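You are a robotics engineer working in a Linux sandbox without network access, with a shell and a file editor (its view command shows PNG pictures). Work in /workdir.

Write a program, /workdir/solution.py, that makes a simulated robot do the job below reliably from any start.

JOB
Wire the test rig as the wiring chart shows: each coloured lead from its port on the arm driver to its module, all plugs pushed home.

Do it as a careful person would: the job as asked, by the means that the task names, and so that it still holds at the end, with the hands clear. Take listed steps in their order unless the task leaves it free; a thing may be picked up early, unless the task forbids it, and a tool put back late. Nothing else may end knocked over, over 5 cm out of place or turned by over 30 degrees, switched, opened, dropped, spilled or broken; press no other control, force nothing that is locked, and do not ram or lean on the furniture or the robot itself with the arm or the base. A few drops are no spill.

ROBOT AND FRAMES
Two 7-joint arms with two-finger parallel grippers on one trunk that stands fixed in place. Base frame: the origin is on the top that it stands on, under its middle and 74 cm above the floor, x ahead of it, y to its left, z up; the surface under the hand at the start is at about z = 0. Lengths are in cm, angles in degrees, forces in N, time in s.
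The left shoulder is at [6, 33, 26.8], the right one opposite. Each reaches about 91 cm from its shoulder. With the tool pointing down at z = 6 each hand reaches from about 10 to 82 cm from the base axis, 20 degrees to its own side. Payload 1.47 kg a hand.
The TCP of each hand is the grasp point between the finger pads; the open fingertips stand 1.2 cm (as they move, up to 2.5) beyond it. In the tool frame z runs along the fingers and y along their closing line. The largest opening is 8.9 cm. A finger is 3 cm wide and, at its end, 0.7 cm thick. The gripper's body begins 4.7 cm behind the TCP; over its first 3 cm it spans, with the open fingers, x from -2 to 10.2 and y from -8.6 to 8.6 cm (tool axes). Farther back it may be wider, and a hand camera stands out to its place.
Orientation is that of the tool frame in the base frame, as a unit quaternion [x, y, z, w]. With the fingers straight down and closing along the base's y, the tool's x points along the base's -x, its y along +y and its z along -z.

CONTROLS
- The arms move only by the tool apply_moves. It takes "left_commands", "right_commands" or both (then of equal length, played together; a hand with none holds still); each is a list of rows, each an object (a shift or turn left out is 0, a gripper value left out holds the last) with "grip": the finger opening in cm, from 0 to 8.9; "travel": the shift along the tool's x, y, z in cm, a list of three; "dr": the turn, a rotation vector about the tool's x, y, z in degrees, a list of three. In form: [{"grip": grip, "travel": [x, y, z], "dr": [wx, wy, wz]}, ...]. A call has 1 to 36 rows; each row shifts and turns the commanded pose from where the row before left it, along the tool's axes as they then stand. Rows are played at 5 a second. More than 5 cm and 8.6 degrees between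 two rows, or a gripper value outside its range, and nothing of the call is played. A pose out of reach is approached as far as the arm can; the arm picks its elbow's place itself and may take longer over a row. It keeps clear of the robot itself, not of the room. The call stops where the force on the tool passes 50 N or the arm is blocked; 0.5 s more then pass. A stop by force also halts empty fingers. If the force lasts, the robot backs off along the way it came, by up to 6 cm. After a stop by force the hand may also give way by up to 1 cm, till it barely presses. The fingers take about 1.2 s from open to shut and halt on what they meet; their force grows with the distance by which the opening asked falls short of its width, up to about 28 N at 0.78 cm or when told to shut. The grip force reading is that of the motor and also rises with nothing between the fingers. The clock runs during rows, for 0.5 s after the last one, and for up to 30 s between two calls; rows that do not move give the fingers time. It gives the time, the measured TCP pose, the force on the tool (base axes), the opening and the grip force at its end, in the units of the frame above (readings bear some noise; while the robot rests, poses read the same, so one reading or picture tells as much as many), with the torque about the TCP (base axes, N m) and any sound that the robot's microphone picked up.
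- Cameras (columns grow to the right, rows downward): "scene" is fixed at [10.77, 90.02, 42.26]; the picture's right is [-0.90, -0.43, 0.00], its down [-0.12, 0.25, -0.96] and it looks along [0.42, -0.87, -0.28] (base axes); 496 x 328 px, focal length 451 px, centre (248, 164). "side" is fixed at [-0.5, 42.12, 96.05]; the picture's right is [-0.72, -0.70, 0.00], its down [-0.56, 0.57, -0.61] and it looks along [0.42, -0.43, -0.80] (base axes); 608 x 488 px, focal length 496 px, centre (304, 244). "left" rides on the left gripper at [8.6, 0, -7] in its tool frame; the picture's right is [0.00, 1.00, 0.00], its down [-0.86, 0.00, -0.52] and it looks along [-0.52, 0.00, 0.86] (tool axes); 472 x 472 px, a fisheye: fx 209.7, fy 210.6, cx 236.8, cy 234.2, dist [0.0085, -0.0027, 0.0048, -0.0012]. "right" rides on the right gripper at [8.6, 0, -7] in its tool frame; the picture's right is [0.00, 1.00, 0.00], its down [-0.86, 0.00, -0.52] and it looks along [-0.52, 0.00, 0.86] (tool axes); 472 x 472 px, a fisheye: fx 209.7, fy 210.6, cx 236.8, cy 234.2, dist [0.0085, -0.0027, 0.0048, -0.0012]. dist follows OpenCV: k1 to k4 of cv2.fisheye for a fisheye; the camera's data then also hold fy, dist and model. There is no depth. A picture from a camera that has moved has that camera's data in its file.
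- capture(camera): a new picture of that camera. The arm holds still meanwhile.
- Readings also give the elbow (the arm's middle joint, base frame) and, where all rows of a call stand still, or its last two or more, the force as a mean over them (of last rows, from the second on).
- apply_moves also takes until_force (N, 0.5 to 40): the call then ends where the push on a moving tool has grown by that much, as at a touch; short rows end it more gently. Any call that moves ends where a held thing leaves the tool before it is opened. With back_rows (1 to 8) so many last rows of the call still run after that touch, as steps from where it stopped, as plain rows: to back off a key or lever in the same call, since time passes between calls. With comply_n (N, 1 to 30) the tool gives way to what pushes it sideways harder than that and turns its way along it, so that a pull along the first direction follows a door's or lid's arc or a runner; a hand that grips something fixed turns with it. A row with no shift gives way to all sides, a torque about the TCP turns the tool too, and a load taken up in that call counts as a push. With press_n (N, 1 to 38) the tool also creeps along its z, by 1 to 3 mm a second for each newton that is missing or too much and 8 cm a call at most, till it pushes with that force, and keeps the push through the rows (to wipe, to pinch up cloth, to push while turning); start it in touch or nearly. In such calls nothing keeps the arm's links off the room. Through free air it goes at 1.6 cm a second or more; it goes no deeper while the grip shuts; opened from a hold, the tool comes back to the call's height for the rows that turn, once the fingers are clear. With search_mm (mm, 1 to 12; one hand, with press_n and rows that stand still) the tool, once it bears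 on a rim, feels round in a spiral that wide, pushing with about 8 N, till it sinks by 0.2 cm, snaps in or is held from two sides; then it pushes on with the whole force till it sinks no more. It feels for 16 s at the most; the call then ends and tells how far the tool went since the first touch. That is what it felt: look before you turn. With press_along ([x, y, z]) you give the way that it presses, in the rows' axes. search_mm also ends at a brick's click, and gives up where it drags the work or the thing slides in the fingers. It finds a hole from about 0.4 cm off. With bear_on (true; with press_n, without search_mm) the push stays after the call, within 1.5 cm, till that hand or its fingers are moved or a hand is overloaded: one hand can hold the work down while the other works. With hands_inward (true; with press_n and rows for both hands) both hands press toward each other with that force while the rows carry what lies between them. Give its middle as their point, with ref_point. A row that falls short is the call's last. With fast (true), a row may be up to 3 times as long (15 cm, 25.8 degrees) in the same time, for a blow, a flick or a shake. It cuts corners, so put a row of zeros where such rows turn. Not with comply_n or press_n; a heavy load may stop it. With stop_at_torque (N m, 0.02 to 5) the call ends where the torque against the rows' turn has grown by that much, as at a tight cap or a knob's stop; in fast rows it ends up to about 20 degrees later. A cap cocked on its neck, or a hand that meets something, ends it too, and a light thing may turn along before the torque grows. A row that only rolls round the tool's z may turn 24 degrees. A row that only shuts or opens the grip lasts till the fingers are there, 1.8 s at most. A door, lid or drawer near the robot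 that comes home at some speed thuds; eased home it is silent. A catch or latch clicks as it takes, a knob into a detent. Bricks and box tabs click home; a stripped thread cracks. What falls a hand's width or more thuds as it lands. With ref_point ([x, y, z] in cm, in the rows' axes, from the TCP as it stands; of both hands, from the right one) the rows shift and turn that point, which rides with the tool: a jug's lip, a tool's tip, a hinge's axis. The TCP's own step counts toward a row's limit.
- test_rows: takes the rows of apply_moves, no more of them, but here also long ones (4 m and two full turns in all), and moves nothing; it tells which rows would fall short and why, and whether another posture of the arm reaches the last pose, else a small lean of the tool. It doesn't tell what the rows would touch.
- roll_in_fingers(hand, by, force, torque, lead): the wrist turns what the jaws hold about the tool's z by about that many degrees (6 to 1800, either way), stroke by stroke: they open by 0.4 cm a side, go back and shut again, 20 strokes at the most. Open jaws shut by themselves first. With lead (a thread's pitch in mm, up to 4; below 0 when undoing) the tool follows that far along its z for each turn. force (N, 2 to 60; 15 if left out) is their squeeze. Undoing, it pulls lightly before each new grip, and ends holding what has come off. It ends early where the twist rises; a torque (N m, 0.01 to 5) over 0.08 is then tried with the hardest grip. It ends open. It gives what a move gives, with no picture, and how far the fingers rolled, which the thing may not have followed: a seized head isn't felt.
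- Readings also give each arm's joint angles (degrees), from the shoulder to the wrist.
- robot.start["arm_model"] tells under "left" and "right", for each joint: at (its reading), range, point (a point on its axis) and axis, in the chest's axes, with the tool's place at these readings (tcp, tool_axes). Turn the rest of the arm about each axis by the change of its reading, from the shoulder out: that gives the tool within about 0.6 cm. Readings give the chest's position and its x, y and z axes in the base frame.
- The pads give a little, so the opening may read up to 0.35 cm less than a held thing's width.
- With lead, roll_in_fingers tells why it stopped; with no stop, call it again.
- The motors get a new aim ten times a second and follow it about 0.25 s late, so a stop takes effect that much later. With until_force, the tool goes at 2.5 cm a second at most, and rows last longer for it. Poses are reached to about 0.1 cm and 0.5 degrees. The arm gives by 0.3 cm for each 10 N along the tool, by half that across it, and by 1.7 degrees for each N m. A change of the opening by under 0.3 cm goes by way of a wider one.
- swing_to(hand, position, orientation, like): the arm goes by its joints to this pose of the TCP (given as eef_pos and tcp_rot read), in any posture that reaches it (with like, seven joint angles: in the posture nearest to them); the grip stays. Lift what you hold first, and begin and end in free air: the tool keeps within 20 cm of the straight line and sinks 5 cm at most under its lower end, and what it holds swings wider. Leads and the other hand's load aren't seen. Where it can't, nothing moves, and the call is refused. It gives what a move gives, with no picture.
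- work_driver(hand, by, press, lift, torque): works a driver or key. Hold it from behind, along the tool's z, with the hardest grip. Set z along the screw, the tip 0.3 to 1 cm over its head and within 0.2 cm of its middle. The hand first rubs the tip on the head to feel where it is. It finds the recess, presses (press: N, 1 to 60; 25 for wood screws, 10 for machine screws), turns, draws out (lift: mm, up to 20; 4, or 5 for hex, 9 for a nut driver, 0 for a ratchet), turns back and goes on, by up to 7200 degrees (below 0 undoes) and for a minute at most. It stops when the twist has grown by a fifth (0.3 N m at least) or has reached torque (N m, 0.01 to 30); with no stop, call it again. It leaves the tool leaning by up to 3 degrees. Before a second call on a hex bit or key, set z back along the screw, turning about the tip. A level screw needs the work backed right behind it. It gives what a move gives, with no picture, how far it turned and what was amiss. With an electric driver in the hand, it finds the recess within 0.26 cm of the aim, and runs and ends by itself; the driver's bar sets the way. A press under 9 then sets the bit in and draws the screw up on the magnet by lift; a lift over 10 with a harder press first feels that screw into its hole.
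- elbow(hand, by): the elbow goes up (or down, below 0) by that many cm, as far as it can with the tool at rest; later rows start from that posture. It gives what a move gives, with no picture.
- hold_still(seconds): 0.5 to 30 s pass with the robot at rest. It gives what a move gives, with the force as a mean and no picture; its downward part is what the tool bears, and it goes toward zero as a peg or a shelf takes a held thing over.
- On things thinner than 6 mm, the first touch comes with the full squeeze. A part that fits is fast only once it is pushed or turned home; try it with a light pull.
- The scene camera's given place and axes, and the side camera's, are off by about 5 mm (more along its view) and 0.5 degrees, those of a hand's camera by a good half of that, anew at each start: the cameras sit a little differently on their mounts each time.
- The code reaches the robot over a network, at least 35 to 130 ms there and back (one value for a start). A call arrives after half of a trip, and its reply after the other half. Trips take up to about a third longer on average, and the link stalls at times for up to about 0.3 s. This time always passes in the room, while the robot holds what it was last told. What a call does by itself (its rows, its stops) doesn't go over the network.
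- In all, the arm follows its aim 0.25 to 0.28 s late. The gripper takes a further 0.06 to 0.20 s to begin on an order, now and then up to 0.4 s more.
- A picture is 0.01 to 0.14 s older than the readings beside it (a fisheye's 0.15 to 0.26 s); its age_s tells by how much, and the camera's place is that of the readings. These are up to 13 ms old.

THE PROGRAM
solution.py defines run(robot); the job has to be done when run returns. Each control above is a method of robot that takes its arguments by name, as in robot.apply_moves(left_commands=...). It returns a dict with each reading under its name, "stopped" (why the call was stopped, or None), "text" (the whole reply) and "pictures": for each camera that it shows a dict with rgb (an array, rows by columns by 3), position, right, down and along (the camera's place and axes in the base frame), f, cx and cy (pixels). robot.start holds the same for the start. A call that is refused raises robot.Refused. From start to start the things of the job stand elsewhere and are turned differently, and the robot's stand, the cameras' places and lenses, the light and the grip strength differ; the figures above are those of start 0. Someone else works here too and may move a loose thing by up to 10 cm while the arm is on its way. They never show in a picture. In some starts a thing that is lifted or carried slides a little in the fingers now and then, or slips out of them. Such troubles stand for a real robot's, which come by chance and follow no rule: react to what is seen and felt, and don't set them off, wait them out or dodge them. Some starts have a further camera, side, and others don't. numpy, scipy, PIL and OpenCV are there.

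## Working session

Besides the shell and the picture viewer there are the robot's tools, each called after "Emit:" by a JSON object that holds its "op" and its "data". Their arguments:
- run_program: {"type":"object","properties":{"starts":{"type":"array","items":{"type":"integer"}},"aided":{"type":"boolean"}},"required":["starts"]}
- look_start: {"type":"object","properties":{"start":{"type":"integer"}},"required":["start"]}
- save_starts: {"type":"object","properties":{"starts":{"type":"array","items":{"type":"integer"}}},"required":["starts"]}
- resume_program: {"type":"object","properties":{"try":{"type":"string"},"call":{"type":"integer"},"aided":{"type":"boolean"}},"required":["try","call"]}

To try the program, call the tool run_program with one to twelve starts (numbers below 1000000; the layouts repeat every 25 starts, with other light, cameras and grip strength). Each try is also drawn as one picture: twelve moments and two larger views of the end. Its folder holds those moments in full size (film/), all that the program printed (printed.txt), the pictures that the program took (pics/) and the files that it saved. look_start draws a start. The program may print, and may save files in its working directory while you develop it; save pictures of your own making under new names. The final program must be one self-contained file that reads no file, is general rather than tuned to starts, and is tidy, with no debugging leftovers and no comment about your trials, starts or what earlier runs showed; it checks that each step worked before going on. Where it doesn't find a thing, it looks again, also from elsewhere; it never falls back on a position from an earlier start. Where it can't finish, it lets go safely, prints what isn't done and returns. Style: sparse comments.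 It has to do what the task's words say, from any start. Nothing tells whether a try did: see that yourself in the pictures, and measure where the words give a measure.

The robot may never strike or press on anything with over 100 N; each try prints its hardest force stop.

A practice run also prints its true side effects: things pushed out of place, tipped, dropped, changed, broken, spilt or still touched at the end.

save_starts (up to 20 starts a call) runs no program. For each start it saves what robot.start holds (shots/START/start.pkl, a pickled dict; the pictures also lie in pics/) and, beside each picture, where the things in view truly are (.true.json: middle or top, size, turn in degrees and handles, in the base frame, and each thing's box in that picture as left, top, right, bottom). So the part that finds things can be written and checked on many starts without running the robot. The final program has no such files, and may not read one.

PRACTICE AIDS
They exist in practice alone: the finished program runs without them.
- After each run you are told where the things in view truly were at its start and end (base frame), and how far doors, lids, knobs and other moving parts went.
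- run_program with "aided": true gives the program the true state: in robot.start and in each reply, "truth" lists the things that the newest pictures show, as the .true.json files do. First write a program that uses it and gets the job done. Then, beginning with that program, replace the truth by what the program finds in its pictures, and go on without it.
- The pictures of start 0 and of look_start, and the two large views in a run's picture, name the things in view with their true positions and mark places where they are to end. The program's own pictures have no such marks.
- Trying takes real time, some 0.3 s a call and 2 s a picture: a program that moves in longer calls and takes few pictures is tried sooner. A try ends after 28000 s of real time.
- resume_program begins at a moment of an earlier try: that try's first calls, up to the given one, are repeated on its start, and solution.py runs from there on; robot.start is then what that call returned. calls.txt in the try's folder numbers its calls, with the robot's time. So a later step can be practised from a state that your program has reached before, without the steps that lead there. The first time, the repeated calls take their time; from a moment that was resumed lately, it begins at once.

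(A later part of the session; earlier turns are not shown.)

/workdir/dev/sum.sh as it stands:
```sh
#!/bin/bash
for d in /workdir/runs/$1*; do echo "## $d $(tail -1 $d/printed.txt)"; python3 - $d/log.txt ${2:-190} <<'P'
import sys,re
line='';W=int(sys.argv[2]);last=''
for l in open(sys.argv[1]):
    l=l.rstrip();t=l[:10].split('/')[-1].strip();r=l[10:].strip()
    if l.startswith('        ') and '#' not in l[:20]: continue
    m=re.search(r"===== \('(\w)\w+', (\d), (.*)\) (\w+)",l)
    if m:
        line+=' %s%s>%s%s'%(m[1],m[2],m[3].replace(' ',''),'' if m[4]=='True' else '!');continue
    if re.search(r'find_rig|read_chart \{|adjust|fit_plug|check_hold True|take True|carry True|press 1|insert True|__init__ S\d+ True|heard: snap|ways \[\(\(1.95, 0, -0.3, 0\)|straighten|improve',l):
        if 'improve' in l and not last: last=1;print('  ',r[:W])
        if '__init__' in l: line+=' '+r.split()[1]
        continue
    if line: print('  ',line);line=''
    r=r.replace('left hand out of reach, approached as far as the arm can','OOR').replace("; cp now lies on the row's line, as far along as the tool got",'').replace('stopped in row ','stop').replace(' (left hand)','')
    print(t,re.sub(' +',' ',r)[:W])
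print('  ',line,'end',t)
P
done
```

Emit:
{"op": "run_program", "data": {"starts": [721,746,771,487,493,496,605,615,737,730,747,743], "aided": true}}

```text
start 721: the program ran to its end; ended at 704 s after 360 calls; force stops 0; side effects: none; picture: runs/039_start721/film.png
truly, at the start (base frame, cm): yellow lead middle [26.5, 1.9, 0.5]; yellow plug middle [38.6, 5.7, 0.8], turned -85.0 degrees; yellow plug middle [37.7, -0.8, 0.8], turned -85.0 degrees; red lead middle [25.4, -4.7, 0.4]; red plug middle [37.1, -8.1, 0.8], turned -121.0 degrees; red plug middle [33.2, -14.0, 0.8], turned -125.0 degrees; green lead middle [26.8, 28.5, 0.3]; green plug middle [35.1, 37.5, 0.8], turned -60.0 degrees; green plug middle [38.7, 31.2, 0.8], turned -60.0 degrees; blue lead middle [31.0, 8.1, 0.3]; blue plug middle [38.8, 17.6, 0.8], turned -57.0 degrees; blue plug middle [42.7, 11.5, 0.8], turned -57.0 degrees; folded red t-shirt middle [29.0, 58.8, 3.1], turned -89.0 degrees; folded red t-shirt middle [29.3, 59.2, 1.0], turned -91.0 degrees; rubber pad middle [35.0, -25.8, 1.4], turned -90.0 degrees; clamp plate middle [43.0, -32.0, 2.3], turned -90.0 degrees
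truly, at the end (base frame, cm): yellow lead middle [37.7, 10.3, 2.9]; yellow plug middle [46.0, 18.9, 4.0], turned -90.0 degrees; yellow plug middle [45.9, -3.4, 4.0], turned -93.0 degrees; red lead middle [39.4, 20.4, 3.5]; red plug middle [45.9, 14.2, 4.0], turned -88.0 degrees; red plug middle [45.9, 36.4, 4.0], turned 88.0 degrees; green lead middle [37.0, -1.4, 3.1]; green plug middle [45.9, -12.5, 4.1], turned -90.0 degrees; green plug middle [45.9, 9.7, 4.1], turned -90.0 degrees; blue lead middle [35.8, 16.4, 1.9]; blue plug middle [46.0, 27.5, 4.0], turned -90.0 degrees; blue plug middle [45.9, 5.1, 4.0], turned -90.0 degrees; relay middle [35.0, -39.0, 2.4], turned -90.0 degrees; vacuum pump middle [35.0, -32.8, 3.8], turned -90.0 degrees; thumb nut middle [26.7, -38.2, 1.5], turned -90.0 degrees; pump chassis middle [31.0, -57.0, 4.1], turned -90.0 degrees
All leads are plugged in as the chart shows.

start 746: the program ran to its end; ended at 568 s after 270 calls; force stops 0; side effects: none; picture: runs/039_start746/film.png
truly, at the start (base frame, cm): yellow lead middle [26.5, 1.9, 0.5]; yellow plug middle [38.6, 5.7, 0.8], turned -85.0 degrees; yellow plug middle [37.7, -0.8, 0.8], turned -85.0 degrees; red lead middle [25.4, -4.7, 0.4]; red plug middle [37.1, -8.1, 0.8], turned -121.0 degrees; red plug middle [33.2, -14.0, 0.8], turned -125.0 degrees; green lead middle [26.8, 28.5, 0.3]; green plug middle [35.1, 37.5, 0.8], turned -60.0 degrees; green plug middle [38.7, 31.2, 0.8], turned -60.0 degrees; blue lead middle [31.0, 8.1, 0.3]; blue plug middle [38.8, 17.6, 0.8], turned -57.0 degrees; blue plug middle [42.7, 11.5, 0.8], turned -57.0 degrees; rubber pad middle [35.0, -25.8, 1.4], turned -90.0 degrees; folded red t-shirt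 middle [29.0, 58.8, 3.1], turned -89.0 degrees; clamp plate middle [43.0, -32.0, 2.3], turned -90.0 degrees; folded red t-shirt middle [29.3, 59.2, 1.0], turned -91.0 degrees
truly, at the end (base frame, cm): yellow lead middle [37.8, 10.3, 2.8]; yellow plug middle [46.0, 18.9, 4.0], turned -90.0 degrees; yellow plug middle [45.9, -3.4, 4.0], turned -93.0 degrees; red lead middle [39.5, 20.5, 3.4]; red plug middle [45.9, 14.2, 4.0], turned -88.0 degrees; red plug middle [45.9, 36.4, 4.0], turned -86.0 degrees; green lead middle [36.9, -1.3, 3.0]; green plug middle [46.0, -12.5, 4.1], turned -90.0 degrees; green plug middle [45.9, 9.7, 4.1], turned -90.0 degrees; blue lead middle [35.8, 16.4, 1.8]; blue plug middle [45.9, 27.5, 4.1], turned -90.0 degrees; blue plug middle [45.9, 5.1, 4.0], turned -91.0 degrees; relay middle [35.0, -39.0, 2.4], turned -90.0 degrees; vacuum pump middle [35.0, -32.8, 3.8], turned -90.0 degrees; thumb nut middle [26.7, -38.2, 1.5], turned -90.0 degrees; pump chassis middle [31.0, -57.0, 4.1], turned -90.0 degrees
All leads are plugged in as the chart shows.

start 771: the program ran to its end; ended at 619 s after 294 calls; force stops 0; side effects: none; picture: runs/039_start771/film.png
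truly, at the start (base frame, cm): yellow lead middle [26.5, 1.9, 0.5]; yellow plug middle [38.6, 5.7, 0.8], turned -85.0 degrees; yellow plug middle [37.7, -0.8, 0.8], turned -85.0 degrees; red lead middle [25.4, -4.7, 0.4]; red plug middle [37.1, -8.1, 0.8], turned -121.0 degrees; red plug middle [33.2, -14.0, 0.8], turned -124.0 degrees; green lead middle [26.8, 28.5, 0.3]; green plug middle [35.1, 37.5, 0.8], turned -60.0 degrees; green plug middle [38.7, 31.2, 0.8], turned -60.0 degrees; blue lead middle [31.0, 8.2, 0.3]; blue plug middle [38.8, 17.6, 0.8], turned -57.0 degrees; blue plug middle [42.7, 11.5, 0.8], turned -57.0 degrees; folded red t-shirt middle [29.0, 58.8, 3.1], turned -89.0 degrees; folded red t-shirt middle [29.3, 59.2, 1.0], turned -91.0 degrees; rubber pad middle [35.0, -25.8, 1.4], turned -90.0 degrees; clamp plate middle [43.0, -32.0, 2.3], turned -90.0 degrees
truly, at the end (base frame, cm): yellow lead middle [37.9, 10.4, 2.7]; yellow plug middle [45.9, 18.9, 4.0], turned -90.0 degrees; yellow plug middle [46.0, -3.4, 4.0], turned -93.0 degrees; red lead middle [39.5, 20.5, 3.3]; red plug middle [45.9, 14.3, 4.0], turned -88.0 degrees; red plug middle [45.9, 36.4, 4.0], turned -86.0 degrees; green lead middle [36.8, -1.3, 3.0]; green plug middle [45.9, -12.5, 4.1], turned -90.0 degrees; green plug middle [46.0, 9.7, 4.0], turned -90.0 degrees; blue lead middle [35.8, 16.4, 1.7]; blue plug middle [45.9, 27.5, 4.0], turned -90.0 degrees; blue plug middle [45.9, 5.1, 4.0], turned -91.0 degrees; relay middle [35.0, -39.0, 2.4], turned -90.0 degrees; vacuum pump middle [35.0, -32.8, 3.8], turned -90.0 degrees; thumb nut middle [26.7, -38.2, 1.5], turned -90.0 degrees; pump chassis middle [31.0, -57.0, 4.1], turned -90.0 degrees
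All leads are plugged in as the chart shows.

start 487: the program did not end by itself; ended at 779 s after 373 calls; force stops 0; side effects: the physics blew up; rig yellow lead is still touched; rig red lead is still touched; rig green lead is still touched; rig blue lead is still touched; pressed on wally+ with the arm or base; picture: runs/039_start487/film.png
truly, at the start (base frame, cm): yellow lead middle [26.7, -9.0, 0.4]; yellow plug middle [34.5, 0.4, 0.8], turned -61.0 degrees; yellow plug middle [38.5, -5.7, 0.8], turned -57.0 degrees; red lead middle [26.5, -12.6, 0.5]; red plug middle [38.9, -14.2, 0.8], turned -112.0 degrees; red plug middle [35.4, -20.5, 0.8], turned -111.0 degrees; green lead middle [23.5, 28.2, 0.4]; green plug middle [34.2, 34.1, 0.8], turned -78.0 degrees; green plug middle [35.5, 27.2, 0.8], turned -82.0 degrees; blue lead middle [27.7, 24.6, 0.3]; blue plug middle [39.6, 21.5, 0.8], turned -122.0 degrees; blue plug middle [35.6, 15.5, 0.8], turned -117.0 degrees; rubber pad middle [30.0, -30.8, 1.4], turned -90.0 degrees; thumb nut middle [21.7, -30.8, 1.5], turned -90.0 degrees; clamp plate middle [38.0, -37.0, 2.3], turned -90.0 degrees; vacuum pump middle [30.0, -37.8, 3.8], turned -90.0 degrees

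start 493: the program ran to its end; ended at 783 s after 387 calls; force stops 0; side effects: none; picture: runs/039_start493/film.png
truly, at the start (base frame, cm): yellow lead middle [14.1, -1.3, 0.4]; yellow plug middle [24.2, 5.6, 0.8], turned -68.0 degrees; yellow plug middle [25.9, -0.1, 0.8], turned -71.0 degrees; red lead middle [15.6, -5.9, 0.4]; red plug middle [27.7, -7.3, 0.8], turned -114.0 degrees; red plug middle [24.9, -13.8, 0.8], turned -113.0 degrees; green lead middle [18.3, 22.9, 0.4]; green plug middle [26.4, 31.9, 0.8], turned -59.0 degrees; green plug middle [30.3, 25.7, 0.8], turned -65.0 degrees; blue lead middle [22.3, 23.2, 0.4]; blue plug middle [34.0, 19.2, 0.8], turned -127.0 degrees; blue plug middle [29.4, 13.3, 0.8], turned -122.0 degrees; rubber pad middle [25.0, -30.8, 1.4], turned -90.0 degrees; folded red t-shirt middle [19.0, 53.8, 3.1], turned -89.0 degrees; clamp plate middle [33.0, -37.0, 2.3], turned -90.0 degrees; folded red t-shirt middle [19.3, 54.2, 1.0], turned -91.0 degrees
truly, at the end (base frame, cm): yellow lead middle [29.9, 5.3, 3.6]; yellow plug middle [35.9, 13.8, 4.0], turned -87.0 degrees; yellow plug middle [36.0, -8.4, 4.0], turned -91.0 degrees; red lead middle [29.3, 16.1, 3.9]; red plug middle [35.9, 31.4, 4.0], turned -87.0 degrees; red plug middle [35.9, 9.3, 4.1], turned 149.0 degrees; green lead middle [29.7, -1.5, 2.7]; green plug middle [36.0, -17.4, 4.0], turned -93.0 degrees; green plug middle [36.0, 4.7, 4.0], turned -90.0 degrees; blue lead middle [26.9, 13.5, 2.0]; blue plug middle [35.9, 22.5, 3.9], turned -90.0 degrees; blue plug middle [35.9, 0.2, 4.0], turned -93.0 degrees; leaflet middle [50.9, -62.0, 15.4], turned -90.0 degrees; clamp plate middle [33.0, -37.0, 2.3], turned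 -90.0 degrees; relay middle [25.0, -44.0, 2.4], turned -90.0 degrees; vacuum pump middle [25.0, -37.8, 3.8], turned -90.0 degrees
All leads are plugged in as the chart shows.

start 496: the program ran to its end; ended at 733 s after 358 calls; force stops 0; side effects: none; picture: runs/039_start496/film.png
truly, at the start (base frame, cm): yellow lead middle [26.5, 1.9, 0.5]; yellow plug middle [38.6, 5.7, 0.8], turned -85.0 degrees; yellow plug middle [37.7, -0.8, 0.8], turned -85.0 degrees; red lead middle [25.4, -4.7, 0.4]; red plug middle [37.1, -8.1, 0.8], turned -121.0 degrees; red plug middle [33.2, -14.0, 0.8], turned -124.0 degrees; green lead middle [26.8, 28.5, 0.3]; green plug middle [35.1, 37.5, 0.8], turned -60.0 degrees; green plug middle [38.7, 31.2, 0.8], turned -60.0 degrees; blue lead middle [31.0, 8.2, 0.3]; blue plug middle [38.8, 17.6, 0.8], turned -57.0 degrees; blue plug middle [42.7, 11.5, 0.8], turned -57.0 degrees; rubber pad middle [35.0, -25.8, 1.4], turned -90.0 degrees; clamp plate middle [43.0, -32.0, 2.3], turned -90.0 degrees; thumb nut middle [26.7, -25.8, 1.5], turned -90.0 degrees; vacuum pump middle [35.0, -32.8, 3.8], turned -90.0 degrees
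truly, at the end (base frame, cm): yellow lead middle [37.9, 9.7, 2.6]; yellow plug middle [45.9, 18.9, 3.9], turned -90.0 degrees; yellow plug middle [45.9, -3.4, 4.0], turned -94.0 degrees; red lead middle [39.5, 20.6, 3.4]; red plug middle [45.9, 14.2, 4.0], turned -88.0 degrees; red plug middle [45.9, 36.4, 4.0], turned 92.0 degrees; green lead middle [36.8, 0.9, 4.7]; green plug middle [46.0, -12.5, 4.0], turned -91.0 degrees; green plug middle [46.0, 9.7, 4.0], turned -90.0 degrees; blue lead middle [35.8, 16.3, 1.8]; blue plug middle [45.9, 27.5, 4.0], turned -90.0 degrees; blue plug middle [45.9, 5.1, 4.0], turned -90.0 degrees; relay middle [35.0, -39.0, 2.4], turned -90.0 degrees; vacuum pump middle [35.0, -32.8, 3.8], turned -90.0 degrees; thumb nut middle [26.7, -38.2, 1.5], turned -90.0 degrees; pump chassis middle [31.0, -57.0, 4.1], turned -90.0 degrees
All leads are plugged in as the chart shows.

start 605: the program ran to its end; ended at 970 s after 453 calls; force stops 0; side effects: none; picture: runs/039_start605/film.png
truly, at the start (base frame, cm): yellow lead middle [23.9, -0.9, 0.3]; yellow plug middle [36.0, 0.3, 0.8], turned -102.0 degrees; yellow plug middle [34.6, -6.7, 0.8], turned -102.0 degrees; red lead middle [27.1, -17.2, 0.3]; red plug middle [39.0, -14.4, 0.8], turned -94.0 degrees; red plug middle [38.5, -21.6, 0.8], turned -94.0 degrees; green lead middle [19.2, 17.1, 0.3]; green plug middle [30.8, 20.9, 0.8], turned -89.0 degrees; green plug middle [30.9, 13.7, 0.8], turned -89.0 degrees; blue lead middle [26.3, 11.5, 0.4]; blue plug middle [38.0, 13.2, 0.8], turned -97.0 degrees; blue plug middle [37.1, 6.1, 0.8], turned -97.0 degrees; folded red t-shirt middle [24.0, 53.8, 3.1], turned -89.0 degrees; rubber pad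 middle [30.0, -30.8, 1.4], turned -90.0 degrees; folded red t-shirt middle [24.3, 54.2, 1.0], turned -91.0 degrees; thumb nut middle [21.7, -30.8, 1.5], turned -90.0 degrees
truly, at the end (base frame, cm): yellow lead middle [32.8, 5.5, 3.7]; yellow plug middle [40.9, 13.9, 4.0], turned -90.0 degrees; yellow plug middle [40.9, -8.4, 4.0], turned -92.0 degrees; red lead middle [35.9, 15.2, 3.8]; red plug middle [40.9, 9.3, 4.1], turned -90.0 degrees; red plug middle [41.0, 31.4, 4.0], turned -87.0 degrees; green lead middle [35.4, -2.9, 3.4]; green plug middle [40.9, -17.3, 4.0], turned -94.0 degrees; green plug middle [41.0, 4.7, 4.0], turned -89.0 degrees; blue lead middle [33.1, 11.3, 2.5]; blue plug middle [40.9, 22.5, 4.0], turned -89.0 degrees; blue plug middle [40.9, 0.4, 4.0], turned -98.0 degrees; relay middle [30.0, -44.0, 2.4], turned -90.0 degrees; vacuum pump middle [30.0, -37.8, 3.8], turned -90.0 degrees; clamp plate middle [38.0, -37.0, 2.3], turned -90.0 degrees; large parts board middle [29.5, -37.0, 1.0], turned -90.0 degrees
All leads are plugged in as the chart shows.

start 615: the program ran to its end; ended at 570 s after 276 calls; force stops 0; side effects: none; picture: runs/039_start615/film.png
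truly, at the start (base frame, cm): yellow lead middle [26.9, 3.4, 0.4]; yellow plug middle [37.0, 10.3, 0.8], turned -71.0 degrees; yellow plug middle [39.2, 3.1, 0.8], turned -75.0 degrees; red lead middle [28.4, -16.7, 0.3]; red plug middle [37.6, -9.0, 0.8], turned -64.0 degrees; red plug middle [40.7, -15.5, 0.8], turned -64.0 degrees; green lead middle [26.6, 31.0, 0.3]; green plug middle [36.3, 38.5, 0.8], turned -70.0 degrees; green plug middle [38.8, 31.7, 0.8], turned -70.0 degrees; blue lead middle [33.5, 14.1, 0.3]; blue plug middle [41.6, 23.4, 0.8], turned -57.0 degrees; blue plug middle [45.2, 17.2, 0.8], turned -57.0 degrees; folded red t-shirt middle [29.0, 58.8, 3.1], turned -89.0 degrees; folded red t-shirt middle [29.3, 59.2, 1.0], turned -91.0 degrees; rubber pad middle [35.0, -25.8, 1.4], turned -90.0 degrees; clamp plate middle [43.0, -32.0, 2.3], turned -90.0 degrees
truly, at the end (base frame, cm): yellow lead middle [35.8, 7.7, 1.9]; yellow plug middle [45.9, 18.9, 4.1], turned -90.0 degrees; yellow plug middle [46.0, -3.5, 4.0], turned -90.0 degrees; red lead middle [36.5, 25.1, 3.6]; red plug middle [45.9, 14.3, 4.0], turned -90.0 degrees; red plug middle [45.9, 36.5, 4.1], turned -90.0 degrees; green lead middle [37.2, -0.7, 3.8]; green plug middle [46.0, -12.4, 4.0], turned -92.0 degrees; green plug middle [45.9, 9.7, 4.0], turned -90.0 degrees; blue lead middle [35.7, 16.2, 1.9]; blue plug middle [45.9, 27.5, 4.0], turned -89.0 degrees; blue plug middle [45.9, 5.1, 4.0], turned -91.0 degrees; relay middle [35.0, -39.0, 2.4], turned -90.0 degrees; vacuum pump middle [35.0, -32.8, 3.8], turned -90.0 degrees; thumb nut middle [26.7, -38.2, 1.5], turned -90.0 degrees; pump chassis middle [31.0, -57.0, 4.1], turned -90.0 degrees
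All leads are plugged in as the chart shows.

start 737: the program ran to its end; ended at 786 s after 361 calls; force stops 0; side effects: none; picture: runs/039_start737/film.png
truly, at the start (base frame, cm): yellow lead middle [26.7, -9.0, 0.4]; yellow plug middle [34.5, 0.4, 0.8], turned -61.0 degrees; yellow plug middle [38.5, -5.8, 0.8], turned -57.0 degrees; red lead middle [26.5, -12.6, 0.5]; red plug middle [38.9, -14.2, 0.8], turned -112.0 degrees; red plug middle [35.4, -20.5, 0.8], turned -111.0 degrees; green lead middle [23.5, 28.2, 0.4]; green plug middle [34.2, 34.1, 0.8], turned -79.0 degrees; green plug middle [35.5, 27.2, 0.8], turned -82.0 degrees; blue lead middle [27.7, 24.6, 0.3]; blue plug middle [39.6, 21.5, 0.8], turned -122.0 degrees; blue plug middle [35.6, 15.5, 0.8], turned -117.0 degrees
truly, at the end (base frame, cm): yellow lead middle [30.8, 1.7, 3.1]; yellow plug middle [40.9, 13.9, 3.9], turned -89.0 degrees; yellow plug middle [40.9, -8.5, 4.0], turned -91.0 degrees; red lead middle [33.3, 16.4, 4.4]; red plug middle [41.0, 9.3, 4.0], turned -90.0 degrees; red plug middle [41.0, 31.4, 4.0], turned -88.0 degrees; green lead middle [32.7, -2.3, 3.9]; green plug middle [40.9, 4.7, 4.0], turned -91.0 degrees; green plug middle [40.9, -17.4, 4.0], turned -93.0 degrees; blue lead middle [32.4, 10.6, 2.8]; blue plug middle [41.0, 22.5, 4.0], turned 90.0 degrees; blue plug middle [40.9, 0.2, 4.0], turned -76.0 degrees; relay middle [30.0, -44.0, 2.4], turned -90.0 degrees; vacuum pump middle [30.0, -37.8, 3.8], turned -90.0 degrees; clamp plate middle [38.0, -37.0, 2.3], turned -90.0 degrees; large parts board middle [29.5, -37.0, 1.0], turned -90.0 degrees
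All leads are plugged in as the chart shows.

start 730: the program ran to its end; ended at 716 s after 346 calls; force stops 0; side effects: none; picture: runs/039_start730/film.png
truly, at the start (base frame, cm): yellow lead middle [23.9, -0.9, 0.3]; yellow plug middle [36.0, 0.3, 0.8], turned -102.0 degrees; yellow plug middle [34.6, -6.7, 0.8], turned -102.0 degrees; red lead middle [27.1, -17.2, 0.3]; red plug middle [39.0, -14.4, 0.8], turned -94.0 degrees; red plug middle [38.5, -21.6, 0.8], turned -94.0 degrees; green lead middle [19.2, 17.1, 0.3]; green plug middle [30.8, 20.9, 0.8], turned -89.0 degrees; green plug middle [30.9, 13.7, 0.8], turned -89.0 degrees; blue lead middle [26.3, 11.5, 0.4]; blue plug middle [38.0, 13.2, 0.8], turned -97.0 degrees; blue plug middle [37.1, 6.1, 0.8], turned -97.0 degrees; folded red t-shirt middle [24.0, 53.8, 3.1], turned -89.0 degrees; folded red t-shirt middle [24.3, 54.2, 1.0], turned -91.0 degrees; rubber pad middle [30.0, -30.8, 1.4], turned -90.0 degrees
truly, at the end (base frame, cm): yellow lead middle [31.2, 1.0, 2.1]; yellow plug middle [40.9, 13.9, 4.0], turned -89.0 degrees; yellow plug middle [40.9, -8.5, 4.1], turned -90.0 degrees; red lead middle [31.9, 20.4, 3.1]; red plug middle [40.9, 9.3, 4.0], turned -90.0 degrees; red plug middle [40.9, 31.5, 4.1], turned -90.0 degrees; green lead middle [32.2, -2.9, 2.8]; green plug middle [40.9, 4.7, 4.1], turned -91.0 degrees; green plug middle [40.9, -17.4, 4.0], turned -92.0 degrees; blue lead middle [32.2, 8.2, 2.3]; blue plug middle [40.9, 22.4, 4.0], turned -87.0 degrees; blue plug middle [40.9, 0.1, 4.0], turned -91.0 degrees; relay middle [30.0, -44.0, 2.4], turned -90.0 degrees; vacuum pump middle [30.0, -37.8, 3.8], turned -90.0 degrees; clamp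 plate middle [38.0, -37.0, 2.3], turned -90.0 degrees; large parts board middle [29.5, -37.0, 1.0], turned -90.0 degrees
All leads are plugged in as the chart shows.

start 747: the program ran to its end; ended at 629 s after 295 calls; force stops 0; side effects: none; picture: runs/039_start747/film.png
truly, at the start (base frame, cm): yellow lead middle [32.2, 10.7, 0.4]; yellow plug middle [43.3, 16.2, 0.8], turned -86.0 degrees; yellow plug middle [43.8, 9.0, 0.8], turned -86.0 degrees; red lead middle [23.5, -2.1, 0.3]; red plug middle [34.1, 4.0, 0.8], turned -77.0 degrees; red plug middle [35.7, -3.0, 0.8], turned -77.0 degrees; green lead middle [23.0, 40.6, 0.3]; green plug middle [35.2, 41.3, 0.8], turned -104.0 degrees; green plug middle [33.5, 34.3, 0.8], turned -104.0 degrees; blue lead middle [24.3, 9.8, 0.3]; blue plug middle [34.4, 16.8, 0.8], turned -72.0 degrees; blue plug middle [36.5, 9.9, 0.8], turned -72.0 degrees; rubber pad middle [35.0, -20.8, 1.4], turned -90.0 degrees; thumb nut middle [26.7, -20.8, 1.5], turned -90.0 degrees; clamp plate middle [43.0, -27.0, 2.3], turned -90.0 degrees; vacuum pump middle [35.0, -27.8, 3.8], turned -90.0 degrees
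truly, at the end (base frame, cm): yellow lead middle [35.7, 12.7, 1.9]; yellow plug middle [45.9, 23.9, 4.1], turned -90.0 degrees; yellow plug middle [45.9, 1.6, 4.0], turned -92.0 degrees; red lead middle [36.5, 30.2, 3.7]; red plug middle [45.9, 19.3, 4.0], turned -90.0 degrees; red plug middle [45.9, 41.5, 4.1], turned -90.0 degrees; green lead middle [35.7, 3.7, 2.1]; green plug middle [45.9, 14.7, 4.1], turned -90.0 degrees; green plug middle [46.0, -7.5, 4.0], turned -90.0 degrees; blue lead middle [35.8, 21.3, 1.8]; blue plug middle [46.0, 32.5, 4.0], turned -89.0 degrees; blue plug middle [45.9, 10.1, 4.1], turned -90.0 degrees; relay middle [35.0, -34.0, 2.4], turned -90.0 degrees; pump chassis middle [31.0, -52.0, 4.1], turned -90.0 degrees; leaflet middle [60.9, -52.0, 15.4], turned -90.0 degrees; vacuum pump middle [35.0, -27.8, 3.8], turned -90.0 degrees
All leads are plugged in as the chart shows.

start 743: the program ran to its end; ended at 659 s after 304 calls; force stops 0; side effects: none; picture: runs/039_start743/film.png
truly, at the start (base frame, cm): yellow lead middle [14.1, -1.3, 0.4]; yellow plug middle [24.2, 5.6, 0.8], turned -68.0 degrees; yellow plug middle [25.9, -0.1, 0.8], turned -71.0 degrees; red lead middle [15.6, -5.9, 0.4]; red plug middle [27.7, -7.3, 0.8], turned -114.0 degrees; red plug middle [24.9, -13.8, 0.8], turned -113.0 degrees; green lead middle [18.3, 22.9, 0.4]; green plug middle [26.4, 31.9, 0.8], turned -59.0 degrees; green plug middle [30.3, 25.7, 0.8], turned -65.0 degrees; blue lead middle [22.3, 23.2, 0.4]; blue plug middle [34.0, 19.2, 0.8], turned -127.0 degrees; blue plug middle [29.4, 13.3, 0.8], turned -122.0 degrees; rubber pad middle [25.0, -30.8, 1.4], turned -90.0 degrees; clamp plate middle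 [33.0, -37.0, 2.3], turned -90.0 degrees; folded red t-shirt middle [19.0, 53.8, 3.1], turned -89.0 degrees; thumb nut middle [16.7, -30.8, 1.5], turned -90.0 degrees
truly, at the end (base frame, cm): yellow lead middle [25.7, 2.8, 1.9]; yellow plug middle [35.9, 13.9, 4.0], turned -90.0 degrees; yellow plug middle [35.9, -8.5, 4.0], turned -90.0 degrees; red lead middle [27.9, 16.4, 3.0]; red plug middle [35.9, 31.4, 4.0], turned -88.0 degrees; red plug middle [35.9, 9.3, 4.0], turned -89.0 degrees; green lead middle [28.9, -2.5, 3.8]; green plug middle [36.0, -17.4, 4.0], turned -92.0 degrees; green plug middle [35.9, 4.7, 4.1], turned -90.0 degrees; blue lead middle [25.9, 12.4, 2.0]; blue plug middle [35.9, 22.4, 4.0], turned -88.0 degrees; blue plug middle [35.9, 0.2, 4.0], turned -92.0 degrees; leaflet middle [50.9, -62.0, 15.4], turned -90.0 degrees; clamp plate middle [33.0, -37.0, 2.3], turned -90.0 degrees; relay middle [25.0, -44.0, 2.4], turned -90.0 degrees; vacuum pump middle [25.0, -37.8, 3.8], turned -90.0 degrees
All leads are plugged in as the chart shows.
```

```bash
cd /workdir && ls runs/039_start487 runs/039_start487/film; tail -60 runs/039_start487/log.txt | cut -c1-260; tail -15 runs/039_start487/calls.txt | cut -c1-300; cat runs/039_start487/printed.txt | tail; grep -H BEND runs/039*/log.txt
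```

```text
runs/039_start487:
calls.txt
film
film.png
log.txt
pics
printed.txt
solution.py

runs/039_start487/film:
00_0s.png
01_29s.png
02_48s.png
03_102s.png
04_127s.png
05_182s.png
06_242s.png
07_330s.png
08_396s.png
09_510s.png
10_599s.png
11_755s.png
        green None (-14.96 29.03 0.85 y39 p-1.0) q0.87 | None (-19.52 2.45 0.85 y-35 p1.8) q0.84 L=37.4
        blue  1 (0.05 15.50 4.00 y0 p0.0) q0.90 | None (-5.44 7.83 0.86 y-25 p1.3) q0.87 L=38.4
 859/514.9 improve 42.6 (27.7) r0>0 b1>5 g0>4 g1>7
 859/514.9 ways []
 885/540.4       # left ["stopped in row 4 (left hand): FORCE; cp now lies on the row's line, as far along as the tool got"] (-8.05 -13.00 2.74 y-38 p-0.2) [  44.   22.   10.  126.   -7.   33. -159.] [-1.2, 0.6, 2.8] 1.49
 890/542.7 grip    -> 0.30 at (-8.07 -12.98 2.76 y-37 p0.3)
 909/550.7 tug None hand (-9.95 -5.07 9.03 y6 p-0.3) [  44    1    6  141    1   38 -125] w=1.53 
 909/550.7 carry_out ===== ('red', 0, 0) False
 936/566.1 __init__ S9 True
        red   3 (0.04 2.30 4.00 y0 p0.0) q0.86 | None (-4.07 -8.62 1.02 y-30 p-1.4) q0.88 L=38.0
        yellow2 (0.03 6.90 4.00 y0 p0.0) q0.90 | 6 (-0.08 -15.50 4.00 y0 p0.0) q0.79 L=38.1
        green None (-14.99 29.03 0.87 y39 p-0.2) q0.86 | None (-19.51 2.45 0.95 y-35 p3.1) q0.81 L=37.8
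        blue  1 (0.04 15.50 4.00 y0 p0.0) q0.90 | None (-5.46 7.81 0.85 y-25 p1.0) q0.87 L=38.3
 938/566.1 improve 43.8 (4.4) b1>(-19.5,-7) r0>0 b1>5 g0>4 g1>7
 939/566.1 ways [((2.9, 15, -0.22, 0), (-19.5, -7)), ((1.95, 0, -0.3, 0), (-19.5, -7))]
 948/578.7 fit_plug   #57 (-5.43 7.78 0.80 y-26 p0.0) d=(0.04 -0.01 0.00 y-1 p0.0)[0.94]
 955/583.3 take True hand (-8.43 9.36 3.18 y-26 p15.3) [  25   -4   -2  169  -32   -1 -151] w=1.58 plug (-5.38 7.89 0.80 y-26 p0.0)
 982/599.2 carry True hand (-20.32 -3.52 4.16 y-80 p15.4) [ 125  -13  -79  165  -42    6 -174] w=1.58 plug (-19.75 -6.86 1.79 y-80 p0.1)
 986/602.4 carry_out ===== ('blue', 1, (-19.5, -7)) True
 990/606.2 straighten [ 113.  -34.  -66.  163.  -53.   29. -165.] [  32.  -18.    1.  131.    0.   66. -147.]
1020/623.6 __init__ S10 True
        red   3 (0.03 2.30 4.00 y0 p0.0) q0.89 | None (-4.07 -8.61 1.00 y-30 p-1.1) q0.86 L=38.5
        yellow2 (0.03 6.90 4.00 y0 p0.0) q0.91 | 6 (-0.09 -15.50 4.00 y0 p0.0) q0.79 L=38.8
        green None (-14.96 29.05 0.84 y39 p-0.3) q0.87 | None (-19.54 2.47 0.93 y-35 p2.7) q0.80 L=37.9
        blue  1 (0.06 15.50 4.00 y0 p0.0) q0.91 | None (-19.61 -7.05 0.76 y-80 p-9.1) q0.88 L=38.7
1021/623.6 improve 28.0 (17.5) r0>0 b1>5 g0>4 g1>7
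1022/623.6 ways [((1.95, 0, -0.3, 0), 0), ((2.4, 15, -0.22, 0), 0)]
1034/638.8 fit_plug   #62 (-4.05 -8.62 1.00 y-30 p-1.1) d=(0.02 0.01 -0.00 y-0 p-0.0)[0.83]
1046/649.0       # left ["stopped in row 4 (left hand): FORCE; cp now lies on the row's line, as far along as the tool got"] (-5.76 -7.72 4.09 y-30 p0.4) [  24.   17.   23.  132.  -13.   33. -152.] [1.5, -0.8, 0.6] 2.39
1051/651.1 take False hand (-5.82 -7.78 10.32 y-30 p-0.1) [  21    9   27  130   -6   43 -158] w=2.39 
1051/651.1 carry_out ===== ('red', 0, 0) False
1075/667.1 __init__ S11 True
        red   3 (0.04 2.30 4.00 y0 p0.0) q0.90 | None (-4.55 -9.44 0.84 y-38 p-2.0) q0.89 L=38.5
        yellow2 (0.03 6.90 4.00 y0 p0.0) q0.91 | 6 (-0.09 -15.50 4.00 y0 p0.0) q0.81 L=38.6
        green None (-14.96 29.06 0.87 y39 p0.3) q0.87 | None (-19.52 2.47 0.97 y-35 p3.2) q0.74 L=37.0
        blue  1 (0.04 15.50 4.00 y0 p0.0) q0.91 | None (-19.62 -7.04 0.78 y-80 p-8.6) q0.89 L=38.6
1076/667.1 improve 28.8 (18.4) r0>0 b1>5 g0>4 g1>7
1076/667.1 ways [((0.5, 0, -0.3, 0), (-9, -15.5))]
1086/680.6 fit_plug   #67 (-4.48 -9.42 0.80 y-37 p0.0) d=(0.05 0.06 0.00 y1 p0.0)[0.96]
1101/692.0 take True hand (-4.91 -9.11 2.95 y-37 p0.1) [  21   22   27  128  -18   34 -156] w=1.58 plug (-4.48 -9.43 0.80 y-37 p-0.0)
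1126/702.1 carry True hand (-9.43 -15.29 3.89 y-30 p0.1) [  28   25   29  123  -20   37 -139] w=1.58 plug (-8.96 -15.56 1.74 y-30 p0.0)
1136/705.7 carry_out ===== ('red', 0, 0) False
1160/721.8 __init__ S12 True
        red   3 (0.04 2.30 4.00 y0 p0.0) q0.88 | None (-8.48 -13.27 2.66 y-53 p4.2) q0.90 L=38.3
        yellow2 (0.04 6.90 4.00 y0 p0.0) q0.91 | 6 (-0.14 -15.50 4.00 y0 p0.0) q0.82 L=39.2
        green None (-14.95 29.04 0.89 y38 p0.6) q0.87 | None (-19.60 2.52 0.85 y-35 p1.1) q0.83 L=37.7
        blue  1 (0.04 15.50 4.00 y0 p0.0) q0.90 | None (-19.61 -7.03 0.80 y-80 p-8.1) q0.89 L=38.5
1162/721.8 improve 39.5 (4.1) y1>6 r0>0 b1>5 g0>4 g1>7
1172/735.1 fit_plug   #72 (-0.15 -15.53 4.00 y-1 p0.0) d=(-0.01 -0.03 0.00 y-1 p0.0)[0.94]
1178/742.1 take True hand (-2.49 -15.48 6.34 y-1 p0.1) [  26   28   27  112  -18   45 -118] w=1.64 plug (-0.15 -15.52 4.00 y-1 p-0.0)
1180/743.5       # left ['LOAD work/push_home/press'] (-2.36 -15.50 6.38 y-2 p-1.2) [  25.   29.   28.  110.  -18.   47. -119.] [-20.5, 9.1, 10.1] 1.64
1180/743.5 press 0 hand (-2.36 -15.50 6.38 y-2 p-1.2) [  25   29   28  110  -18   47 -119] w=1.64 plug (-0.07 -15.52 3.99 y-2 p-1.3)
1183/746.4 push_home True hand (-2.35 -15.54 12.32 y-2 p0.0) [  22   22   31  110  -14   51 -122] w=2.42 
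1184/746.4 ways [((1.95, 0, 0.05, 0), 0), ((1.95, 0, -0.3, 0), 0)]
1191/753.1 fit_plug   #73 (-8.31 -13.28 2.67 y-52 p4.2) d=(0.11 0.13 -0.00 y0 p0.0)[0.83]
1196/758.6 grip    -> 1.79 at (-9.48 -11.80 4.99 y-52 p0.2)
1196/758.6 take True hand (-9.48 -11.80 4.99 y-52 p0.2) [  -6   33   61  127  -42   44 -148] w=1.79 plug (-8.33 -13.30 2.67 y-52 p4.2)
1253/779.4       # left ['the left forearm leant on something, up to 2421977779 N', 'heard: pop', 'stopped in row 1: the simulation cannot go on; cp is now the measured one', 'LOAD carry_out/carry'] (-132.43 41.43 26.12 y81 p29.6) [ -172.  1312.    98.  -282. 
1253/779.4 carry False hand (-132.43 41.43 26.12 y81 p29.6) [ -172  1312    98  -282   477   436 -1721] w=0.01 plug (-131.98 41.86 29.04 y81 p25.6)
1253/779.4 carry_out ===== ('red', 0, 0) False
359 742.1 s apply_moves
360 743.5 s apply_moves
361 745.1 s apply_moves
362 746.4 s apply_moves
363 747.9 s apply_moves
364 750.0 s swing_to
365 752.0 s apply_moves
366 753.1 s hold_still
367 753.3 s capture
368 754.8 s apply_moves
369 755.6 s apply_moves
370 757.4 s apply_moves
371 758.6 s apply_moves
372 761.2 s apply_moves
373 779.4 s apply_moves
runs/039_start493/log.txt:1114/612.9 BEND [-21. -27.  86. 165.  33.   8.  35.] [-21. -27.  86. 165.  33.   8.  35.]
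runs/039_start615/log.txt: 770/451.5 BEND [  30.    1.   -3.  152.  -27.   15. -127.] [-60.  29.  85. 147. -71.  37. -98.]
runs/039_start721/log.txt:1107/665.1 BEND [  43.   -8.  -54.  161.  -19.   12. -173.] [  70.  -30.  -87.  156.  -67.   28. -139.]
runs/039_start737/log.txt:1094/681.6 BEND [   6.  -17.   -6.  173.  -11.    9. -170.] [  55.  -31.  -68.  167.  -70.   27. -129.]
runs/039_start746/log.txt: 805/464.5 BEND [  54.    6.  -21.  147.  -23.   16. -124.] [-46.  31.  79. 142. -70.  41. -92.]
runs/039_start771/log.txt: 790/449.2 BEND [  41.   -9.  -56.  164.  -34.    4. -163.] [  66.  -31.  -87.  158.  -78.   24. -132.]
runs/039_start771/log.txt: 892/514.3 BEND [  53.    5.  -20.  148.  -25.   16. -123.] [-47.  30.  79. 142. -71.  39. -92.]
```

View /workdir/runs/039_start487/film.png

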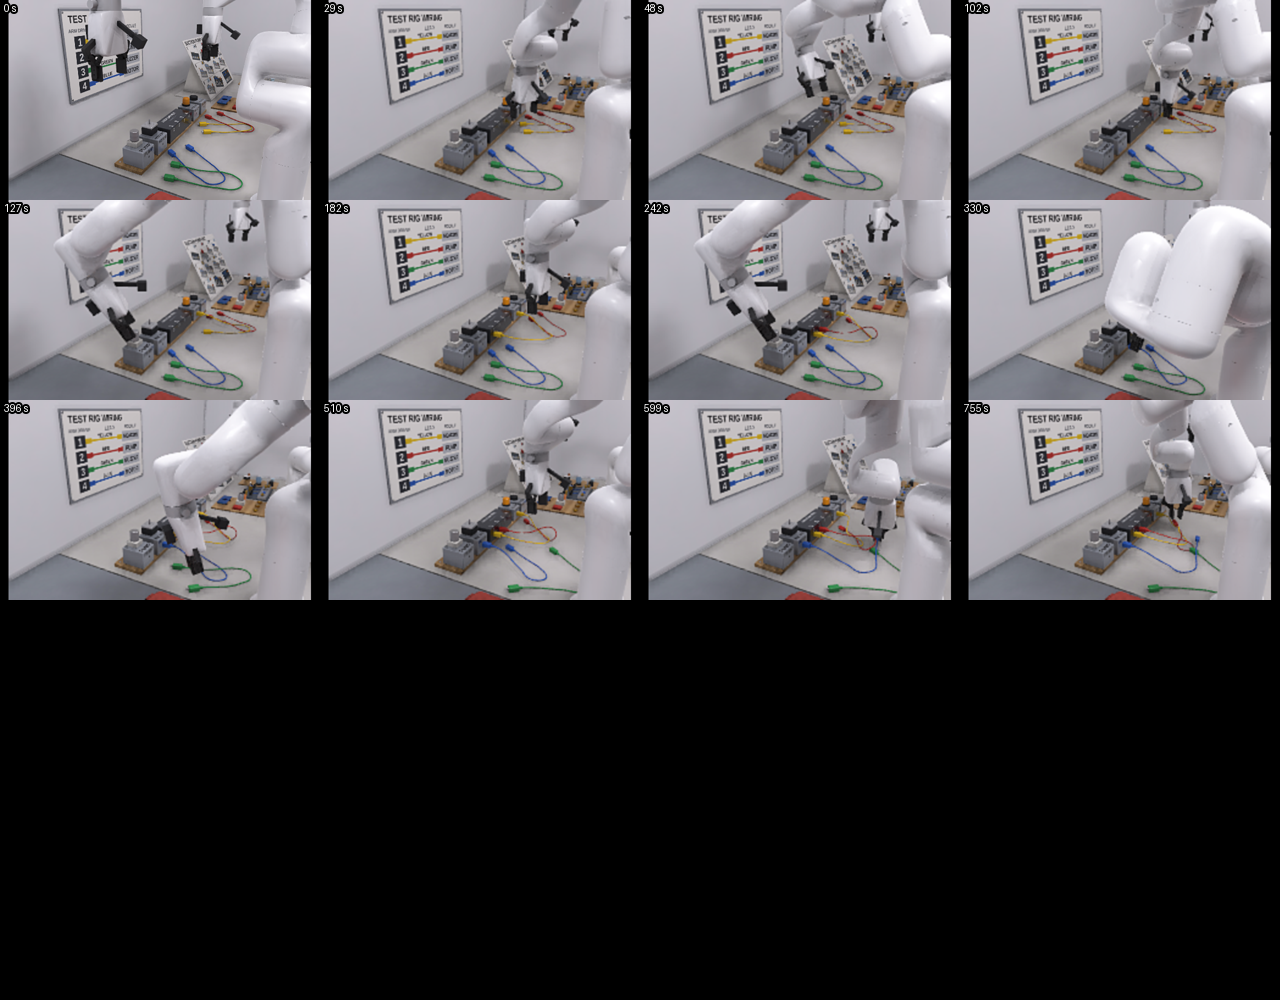

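```bash
cd /workdir && dev/sum.sh 039_start487 220; ls runs/039_start487/pics | tail -12; grep -n "carry\|take \|improve" runs/039_start487/log.txt | cut -c1-200 | head -70
```

```text
## /workdir/runs/039_start487 
   improve 25.6 (6.7) y1>6 y0>2 r0>(-19.5,11) g0>4 g1>7 b1>5 b0>1 r1>3 r0>0
    S0
55.9 ways [((2.4, 0, -0.3, 0), 6), ((2.4, 15, -0.22, 0), 6)]
    y1>6 S1 y0>2 S2 r1>3 S3
254.3 ways []
283.4 tug None hand (-8.68 -14.71 8.73 y-42 p0.1) [ 22 19 35 122 -16 44 -155] w=1.51
    r0>(-9,-2.5)! S4
299.8 ways [((2.4, 15, -0.22, 0), 1), ((2.9, 15, -0.22, 0), 1)]
    b0>1 S5
361.5 ways [((1.7, -15, -0.22, 0), (-15, 29)), ((0.5, 0, -0.3, 0), (-15, 29))]
    g1>(-15,29) S6 g0>(-19.5,2.5) S7
471.0 ways []
492.7 # left ["stop4: FORCE"] (-10.27 -11.31 2.92 y-48 p0.0) [ 49. 18. 6. 132. -4. 31. -170.] [0.4, -0.6, 1.4] 1.48
498.2 tug None hand (-10.46 -11.29 8.85 y-48 p0.1) [ 48 9 8 131 -2 40 -171] w=1.48
    r0>0! S8
514.9 ways []
540.4 # left ["stop4: FORCE"] (-8.05 -13.00 2.74 y-38 p-0.2) [ 44. 22. 10. 126. -7. 33. -159.] [-1.2, 0.6, 2.8] 1.49
542.7 grip -> 0.30 at (-8.07 -12.98 2.76 y-37 p0.3)
550.7 tug None hand (-9.95 -5.07 9.03 y6 p-0.3) [ 44 1 6 141 1 38 -125] w=1.53
    r0>0! S9
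566.1 ways [((2.9, 15, -0.22, 0), (-19.5, -7)), ((1.95, 0, -0.3, 0), (-19.5, -7))]
    b1>(-19.5,-7) S10
649.0 # left ["stop4: FORCE"] (-5.76 -7.72 4.09 y-30 p0.4) [ 24. 17. 23. 132. -13. 33. -152.] [1.5, -0.8, 0.6] 2.39
651.1 take False hand (-5.82 -7.78 10.32 y-30 p-0.1) [ 21 9 27 130 -6 43 -158] w=2.39
    r0>0! S11
667.1 ways [((0.5, 0, -0.3, 0), (-9, -15.5))]
    r0>0! S12
743.5 # left ['LOAD work/push_home/press'] (-2.36 -15.50 6.38 y-2 p-1.2) [ 25. 29. 28. 110. -18. 47. -119.] [-20.5, 9.1, 10.1] 1.64
743.5 press 0 hand (-2.36 -15.50 6.38 y-2 p-1.2) [ 25 29 28 110 -18 47 -119] w=1.64 plug (-0.07 -15.52 3.99 y-2 p-1.3)
746.4 push_home True hand (-2.35 -15.54 12.32 y-2 p0.0) [ 22 22 31 110 -14 51 -122] w=2.42
746.4 ways [((1.95, 0, 0.05, 0), 0), ((1.95, 0, -0.3, 0), 0)]
758.6 grip -> 1.79 at (-9.48 -11.80 4.99 y-52 p0.2)
779.4 # left ['the left forearm leant on something, up to 2421977779 N', 'heard: pop', 'stop1: the simulation cannot go on; cp is now the measured one', 'LOAD carry_out/carry'] (-132.43 41.43 26.12 y81 p29.6) [ -172. 1312. 98.
779.4 carry False hand (-132.43 41.43 26.12 y81 p29.6) [ -172 1312 98 -282 477 436 -1721] w=0.01 plug (-131.98 41.86 29.04 y81 p25.6)
    r0>0! end 779.4
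379_left.json
379_left.png
382_left.json
382_left.png
386_left.json
386_left.png
389_left.json
389_left.png
392_left.json
392_left.png
405_left.json
405_left.png
11: 235/ 55.9 improve 25.6 (6.7) y1>6 y0>2 r0>(-19.5,11) g0>4 g1>7 b1>5 b0>1 r1>3 r0>0
14: 253/ 95.3 take True hand (-4.78 -13.28 2.94 y33 p0.1) [ 38  25  13 121 -10  35 -89] w=1.61 plug (-2.70 -11.94 0.80 y33 p-0.0)
15: 264/102.0 carry True hand (-4.89 -15.37 6.09 y0 p-0.0) [  34   24   19  116  -12   41 -119] w=1.61 plug (-2.42 -15.36 3.95 y0 p-0.1)
21: 278/112.9 carry_out ===== ('yellow', 1, 6) True
27: 325/128.1 improve 20.9 (3.1) y0>2 r0>(-19.5,11) g0>4 g1>7 b1>5 b0>1 r1>3 r0>0
30: 338/153.0 take True hand (-8.38 -6.71 2.85 y28 p0.0) [ 25  16  24 137 -13  29 -93] w=1.62 plug (-6.68 -5.79 0.80 y28 p0.0)
31: 351/164.1 carry True hand (-4.64 6.88 5.97 y0 p0.2) [  15    0   16  149    0   31 -149] w=1.62 plug (-2.70 6.89 3.93 y0 p0.2)
37: 364/174.2 carry_out ===== ('yellow', 0, 2) True
43: 391/190.0 improve 25.6 (6.6) r1>3 r0>(-19.5,11) g0>4 g1>7 b0>1 b1>5 r0>0
46: 403/211.2 take True hand (-7.76 -26.79 2.85 y-42 p-0.1) [  38   44   29   94  -27   49 -144] w=1.61 plug (-6.24 -28.17 0.80 y-42 p-0.0)
47: 423/228.4 carry True hand (-4.48 2.04 6.01 y-0 p0.2) [  12    5   25  144   -4   32 -141] w=1.61 plug (-2.42 2.02 3.97 y-0 p0.3)
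53: 440/239.0 carry_out ===== ('red', 1, 3) True
59: 484/254.3 improve 37.0 (11.7) r0>(-9,-2.5) g0>4 g1>7 r0>0 b0>1 b1>5
62: 519/283.4 carry_out ===== ('red', 0, (-9, -2.5)) False
68: 564/299.8 improve 39.0 (4.3) b0>1 b1>5 r0>(-5,11) g0>4 g1>7 r0>0
71: 583/322.9 take True hand (-4.10 15.27 2.97 y-32 p14.6) [ -88   74   86  158  -97   62 -139] w=1.60 plug (-1.57 13.68 0.80 y-32 p-0.0)
72: 596/329.6 carry True hand (-5.35 15.78 6.12 y-0 p14.9) [ -88   66   98  161  -90   66 -102] w=1.60 plug (-2.35 15.78 3.97 y-0 p0.3)
78: 613/339.1 carry_out ===== ('blue', 0, 1) True
85: 653/361.5 improve 29.1 (1.3) g1>(-15,29) r0>0 b1>5 g0>4 g1>7
88: 671/382.3 take True hand (-7.69 27.19 3.08 y11 p-14.8) [  39    0  -42  153    4   41 -175] w=1.58 plug (-6.69 27.39 0.80 y11 p0.0)
89: 685/392.0 carry True hand (-15.79 28.34 3.85 y40 p-14.7) [  24  -23  -44  170  -14   41 -144] w=1.58 plug (-15.00 28.99 1.57 y40 p0.1)
90: 689/395.5 carry_out ===== ('green', 1, (-15, 29)) True
97: 722/415.7 improve 40.6 (1.4) g0>(-19.5,2.5) r0>0 g0>4 g1>7 b1>5
100: 735/433.4 take True hand (-8.34 20.90 3.12 y9 p0.1) [  46  -11  -40  166  -17   23 -149] w=1.59 plug (-6.48 21.18 0.77 y9 p-4.8)
101: 761/448.5 carry True hand (-21.36 3.67 4.05 y-30 p4.6) [  67  -17  -14  172  -17   20 -141] w=1.59 plug (-19.58 2.63 1.86 y-30 p-0.2)
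102: 766/451.9 carry_out ===== ('green', 0, (-19.5, 2.5)) True
109: 795/471.0 improve 27.3 (12.4) r0>0 b1>5 g0>4 g1>7
113: 830/498.2 carry_out ===== ('red', 0, 0) False
119: 859/514.9 improve 42.6 (27.7) r0>0 b1>5 g0>4 g1>7
124: 909/550.7 carry_out ===== ('red', 0, 0) False
130: 938/566.1 improve 43.8 (4.4) b1>(-19.5,-7) r0>0 b1>5 g0>4 g1>7
133: 955/583.3 take True hand (-8.43 9.36 3.18 y-26 p15.3) [  25   -4   -2  169  -32   -1 -151] w=1.58 plug (-5.38 7.89 0.80 y-26 p0.0)
134: 982/599.2 carry True hand (-20.32 -3.52 4.16 y-80 p15.4) [ 125  -13  -79  165  -42    6 -174] w=1.58 plug (-19.75 -6.86 1.79 y-80 p0.1)
135: 986/602.4 carry_out ===== ('blue', 1, (-19.5, -7)) True
142:1021/623.6 improve 28.0 (17.5) r0>0 b1>5 g0>4 g1>7
146:1051/651.1 take False hand (-5.82 -7.78 10.32 y-30 p-0.1) [  21    9   27  130   -6   43 -158] w=2.39 
147:1051/651.1 carry_out ===== ('red', 0, 0) False
153:1076/667.1 improve 28.8 (18.4) r0>0 b1>5 g0>4 g1>7
156:1101/692.0 take True hand (-4.91 -9.11 2.95 y-37 p0.1) [  21   22   27  128  -18   34 -156] w=1.58 plug (-4.48 -9.43 0.80 y-37 p-0.0)
157:1126/702.1 carry True hand (-9.43 -15.29 3.89 y-30 p0.1) [  28   25   29  123  -20   37 -139] w=1.58 plug (-8.96 -15.56 1.74 y-30 p0.0)
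158:1136/705.7 carry_out ===== ('red', 0, 0) False
164:1162/721.8 improve 39.5 (4.1) y1>6 r0>0 b1>5 g0>4 g1>7
166:1178/742.1 take True hand (-2.49 -15.48 6.34 y-1 p0.1) [  26   28   27  112  -18   45 -118] w=1.64 plug (-0.15 -15.52 4.00 y-1 p-0.0)
173:1196/758.6 take True hand (-9.48 -11.80 4.99 y-52 p0.2) [  -6   33   61  127  -42   44 -148] w=1.79 plug (-8.33 -13.30 2.67 y-52 p4.2)
174:1253/779.4       # left ['the left forearm leant on something, up to 2421977779 N', 'heard: pop', 'stopped in row 1: the simulation cannot go on; cp is now the measured one', 'LOAD carry_out/carry
175:1253/779.4 carry False hand (-132.43 41.43 26.12 y81 p29.6) [ -172  1312    98  -282   477   436 -1721] w=0.01 plug (-131.98 41.86 29.04 y81 p25.6)
176:1253/779.4 carry_out ===== ('red', 0, 0) False
```

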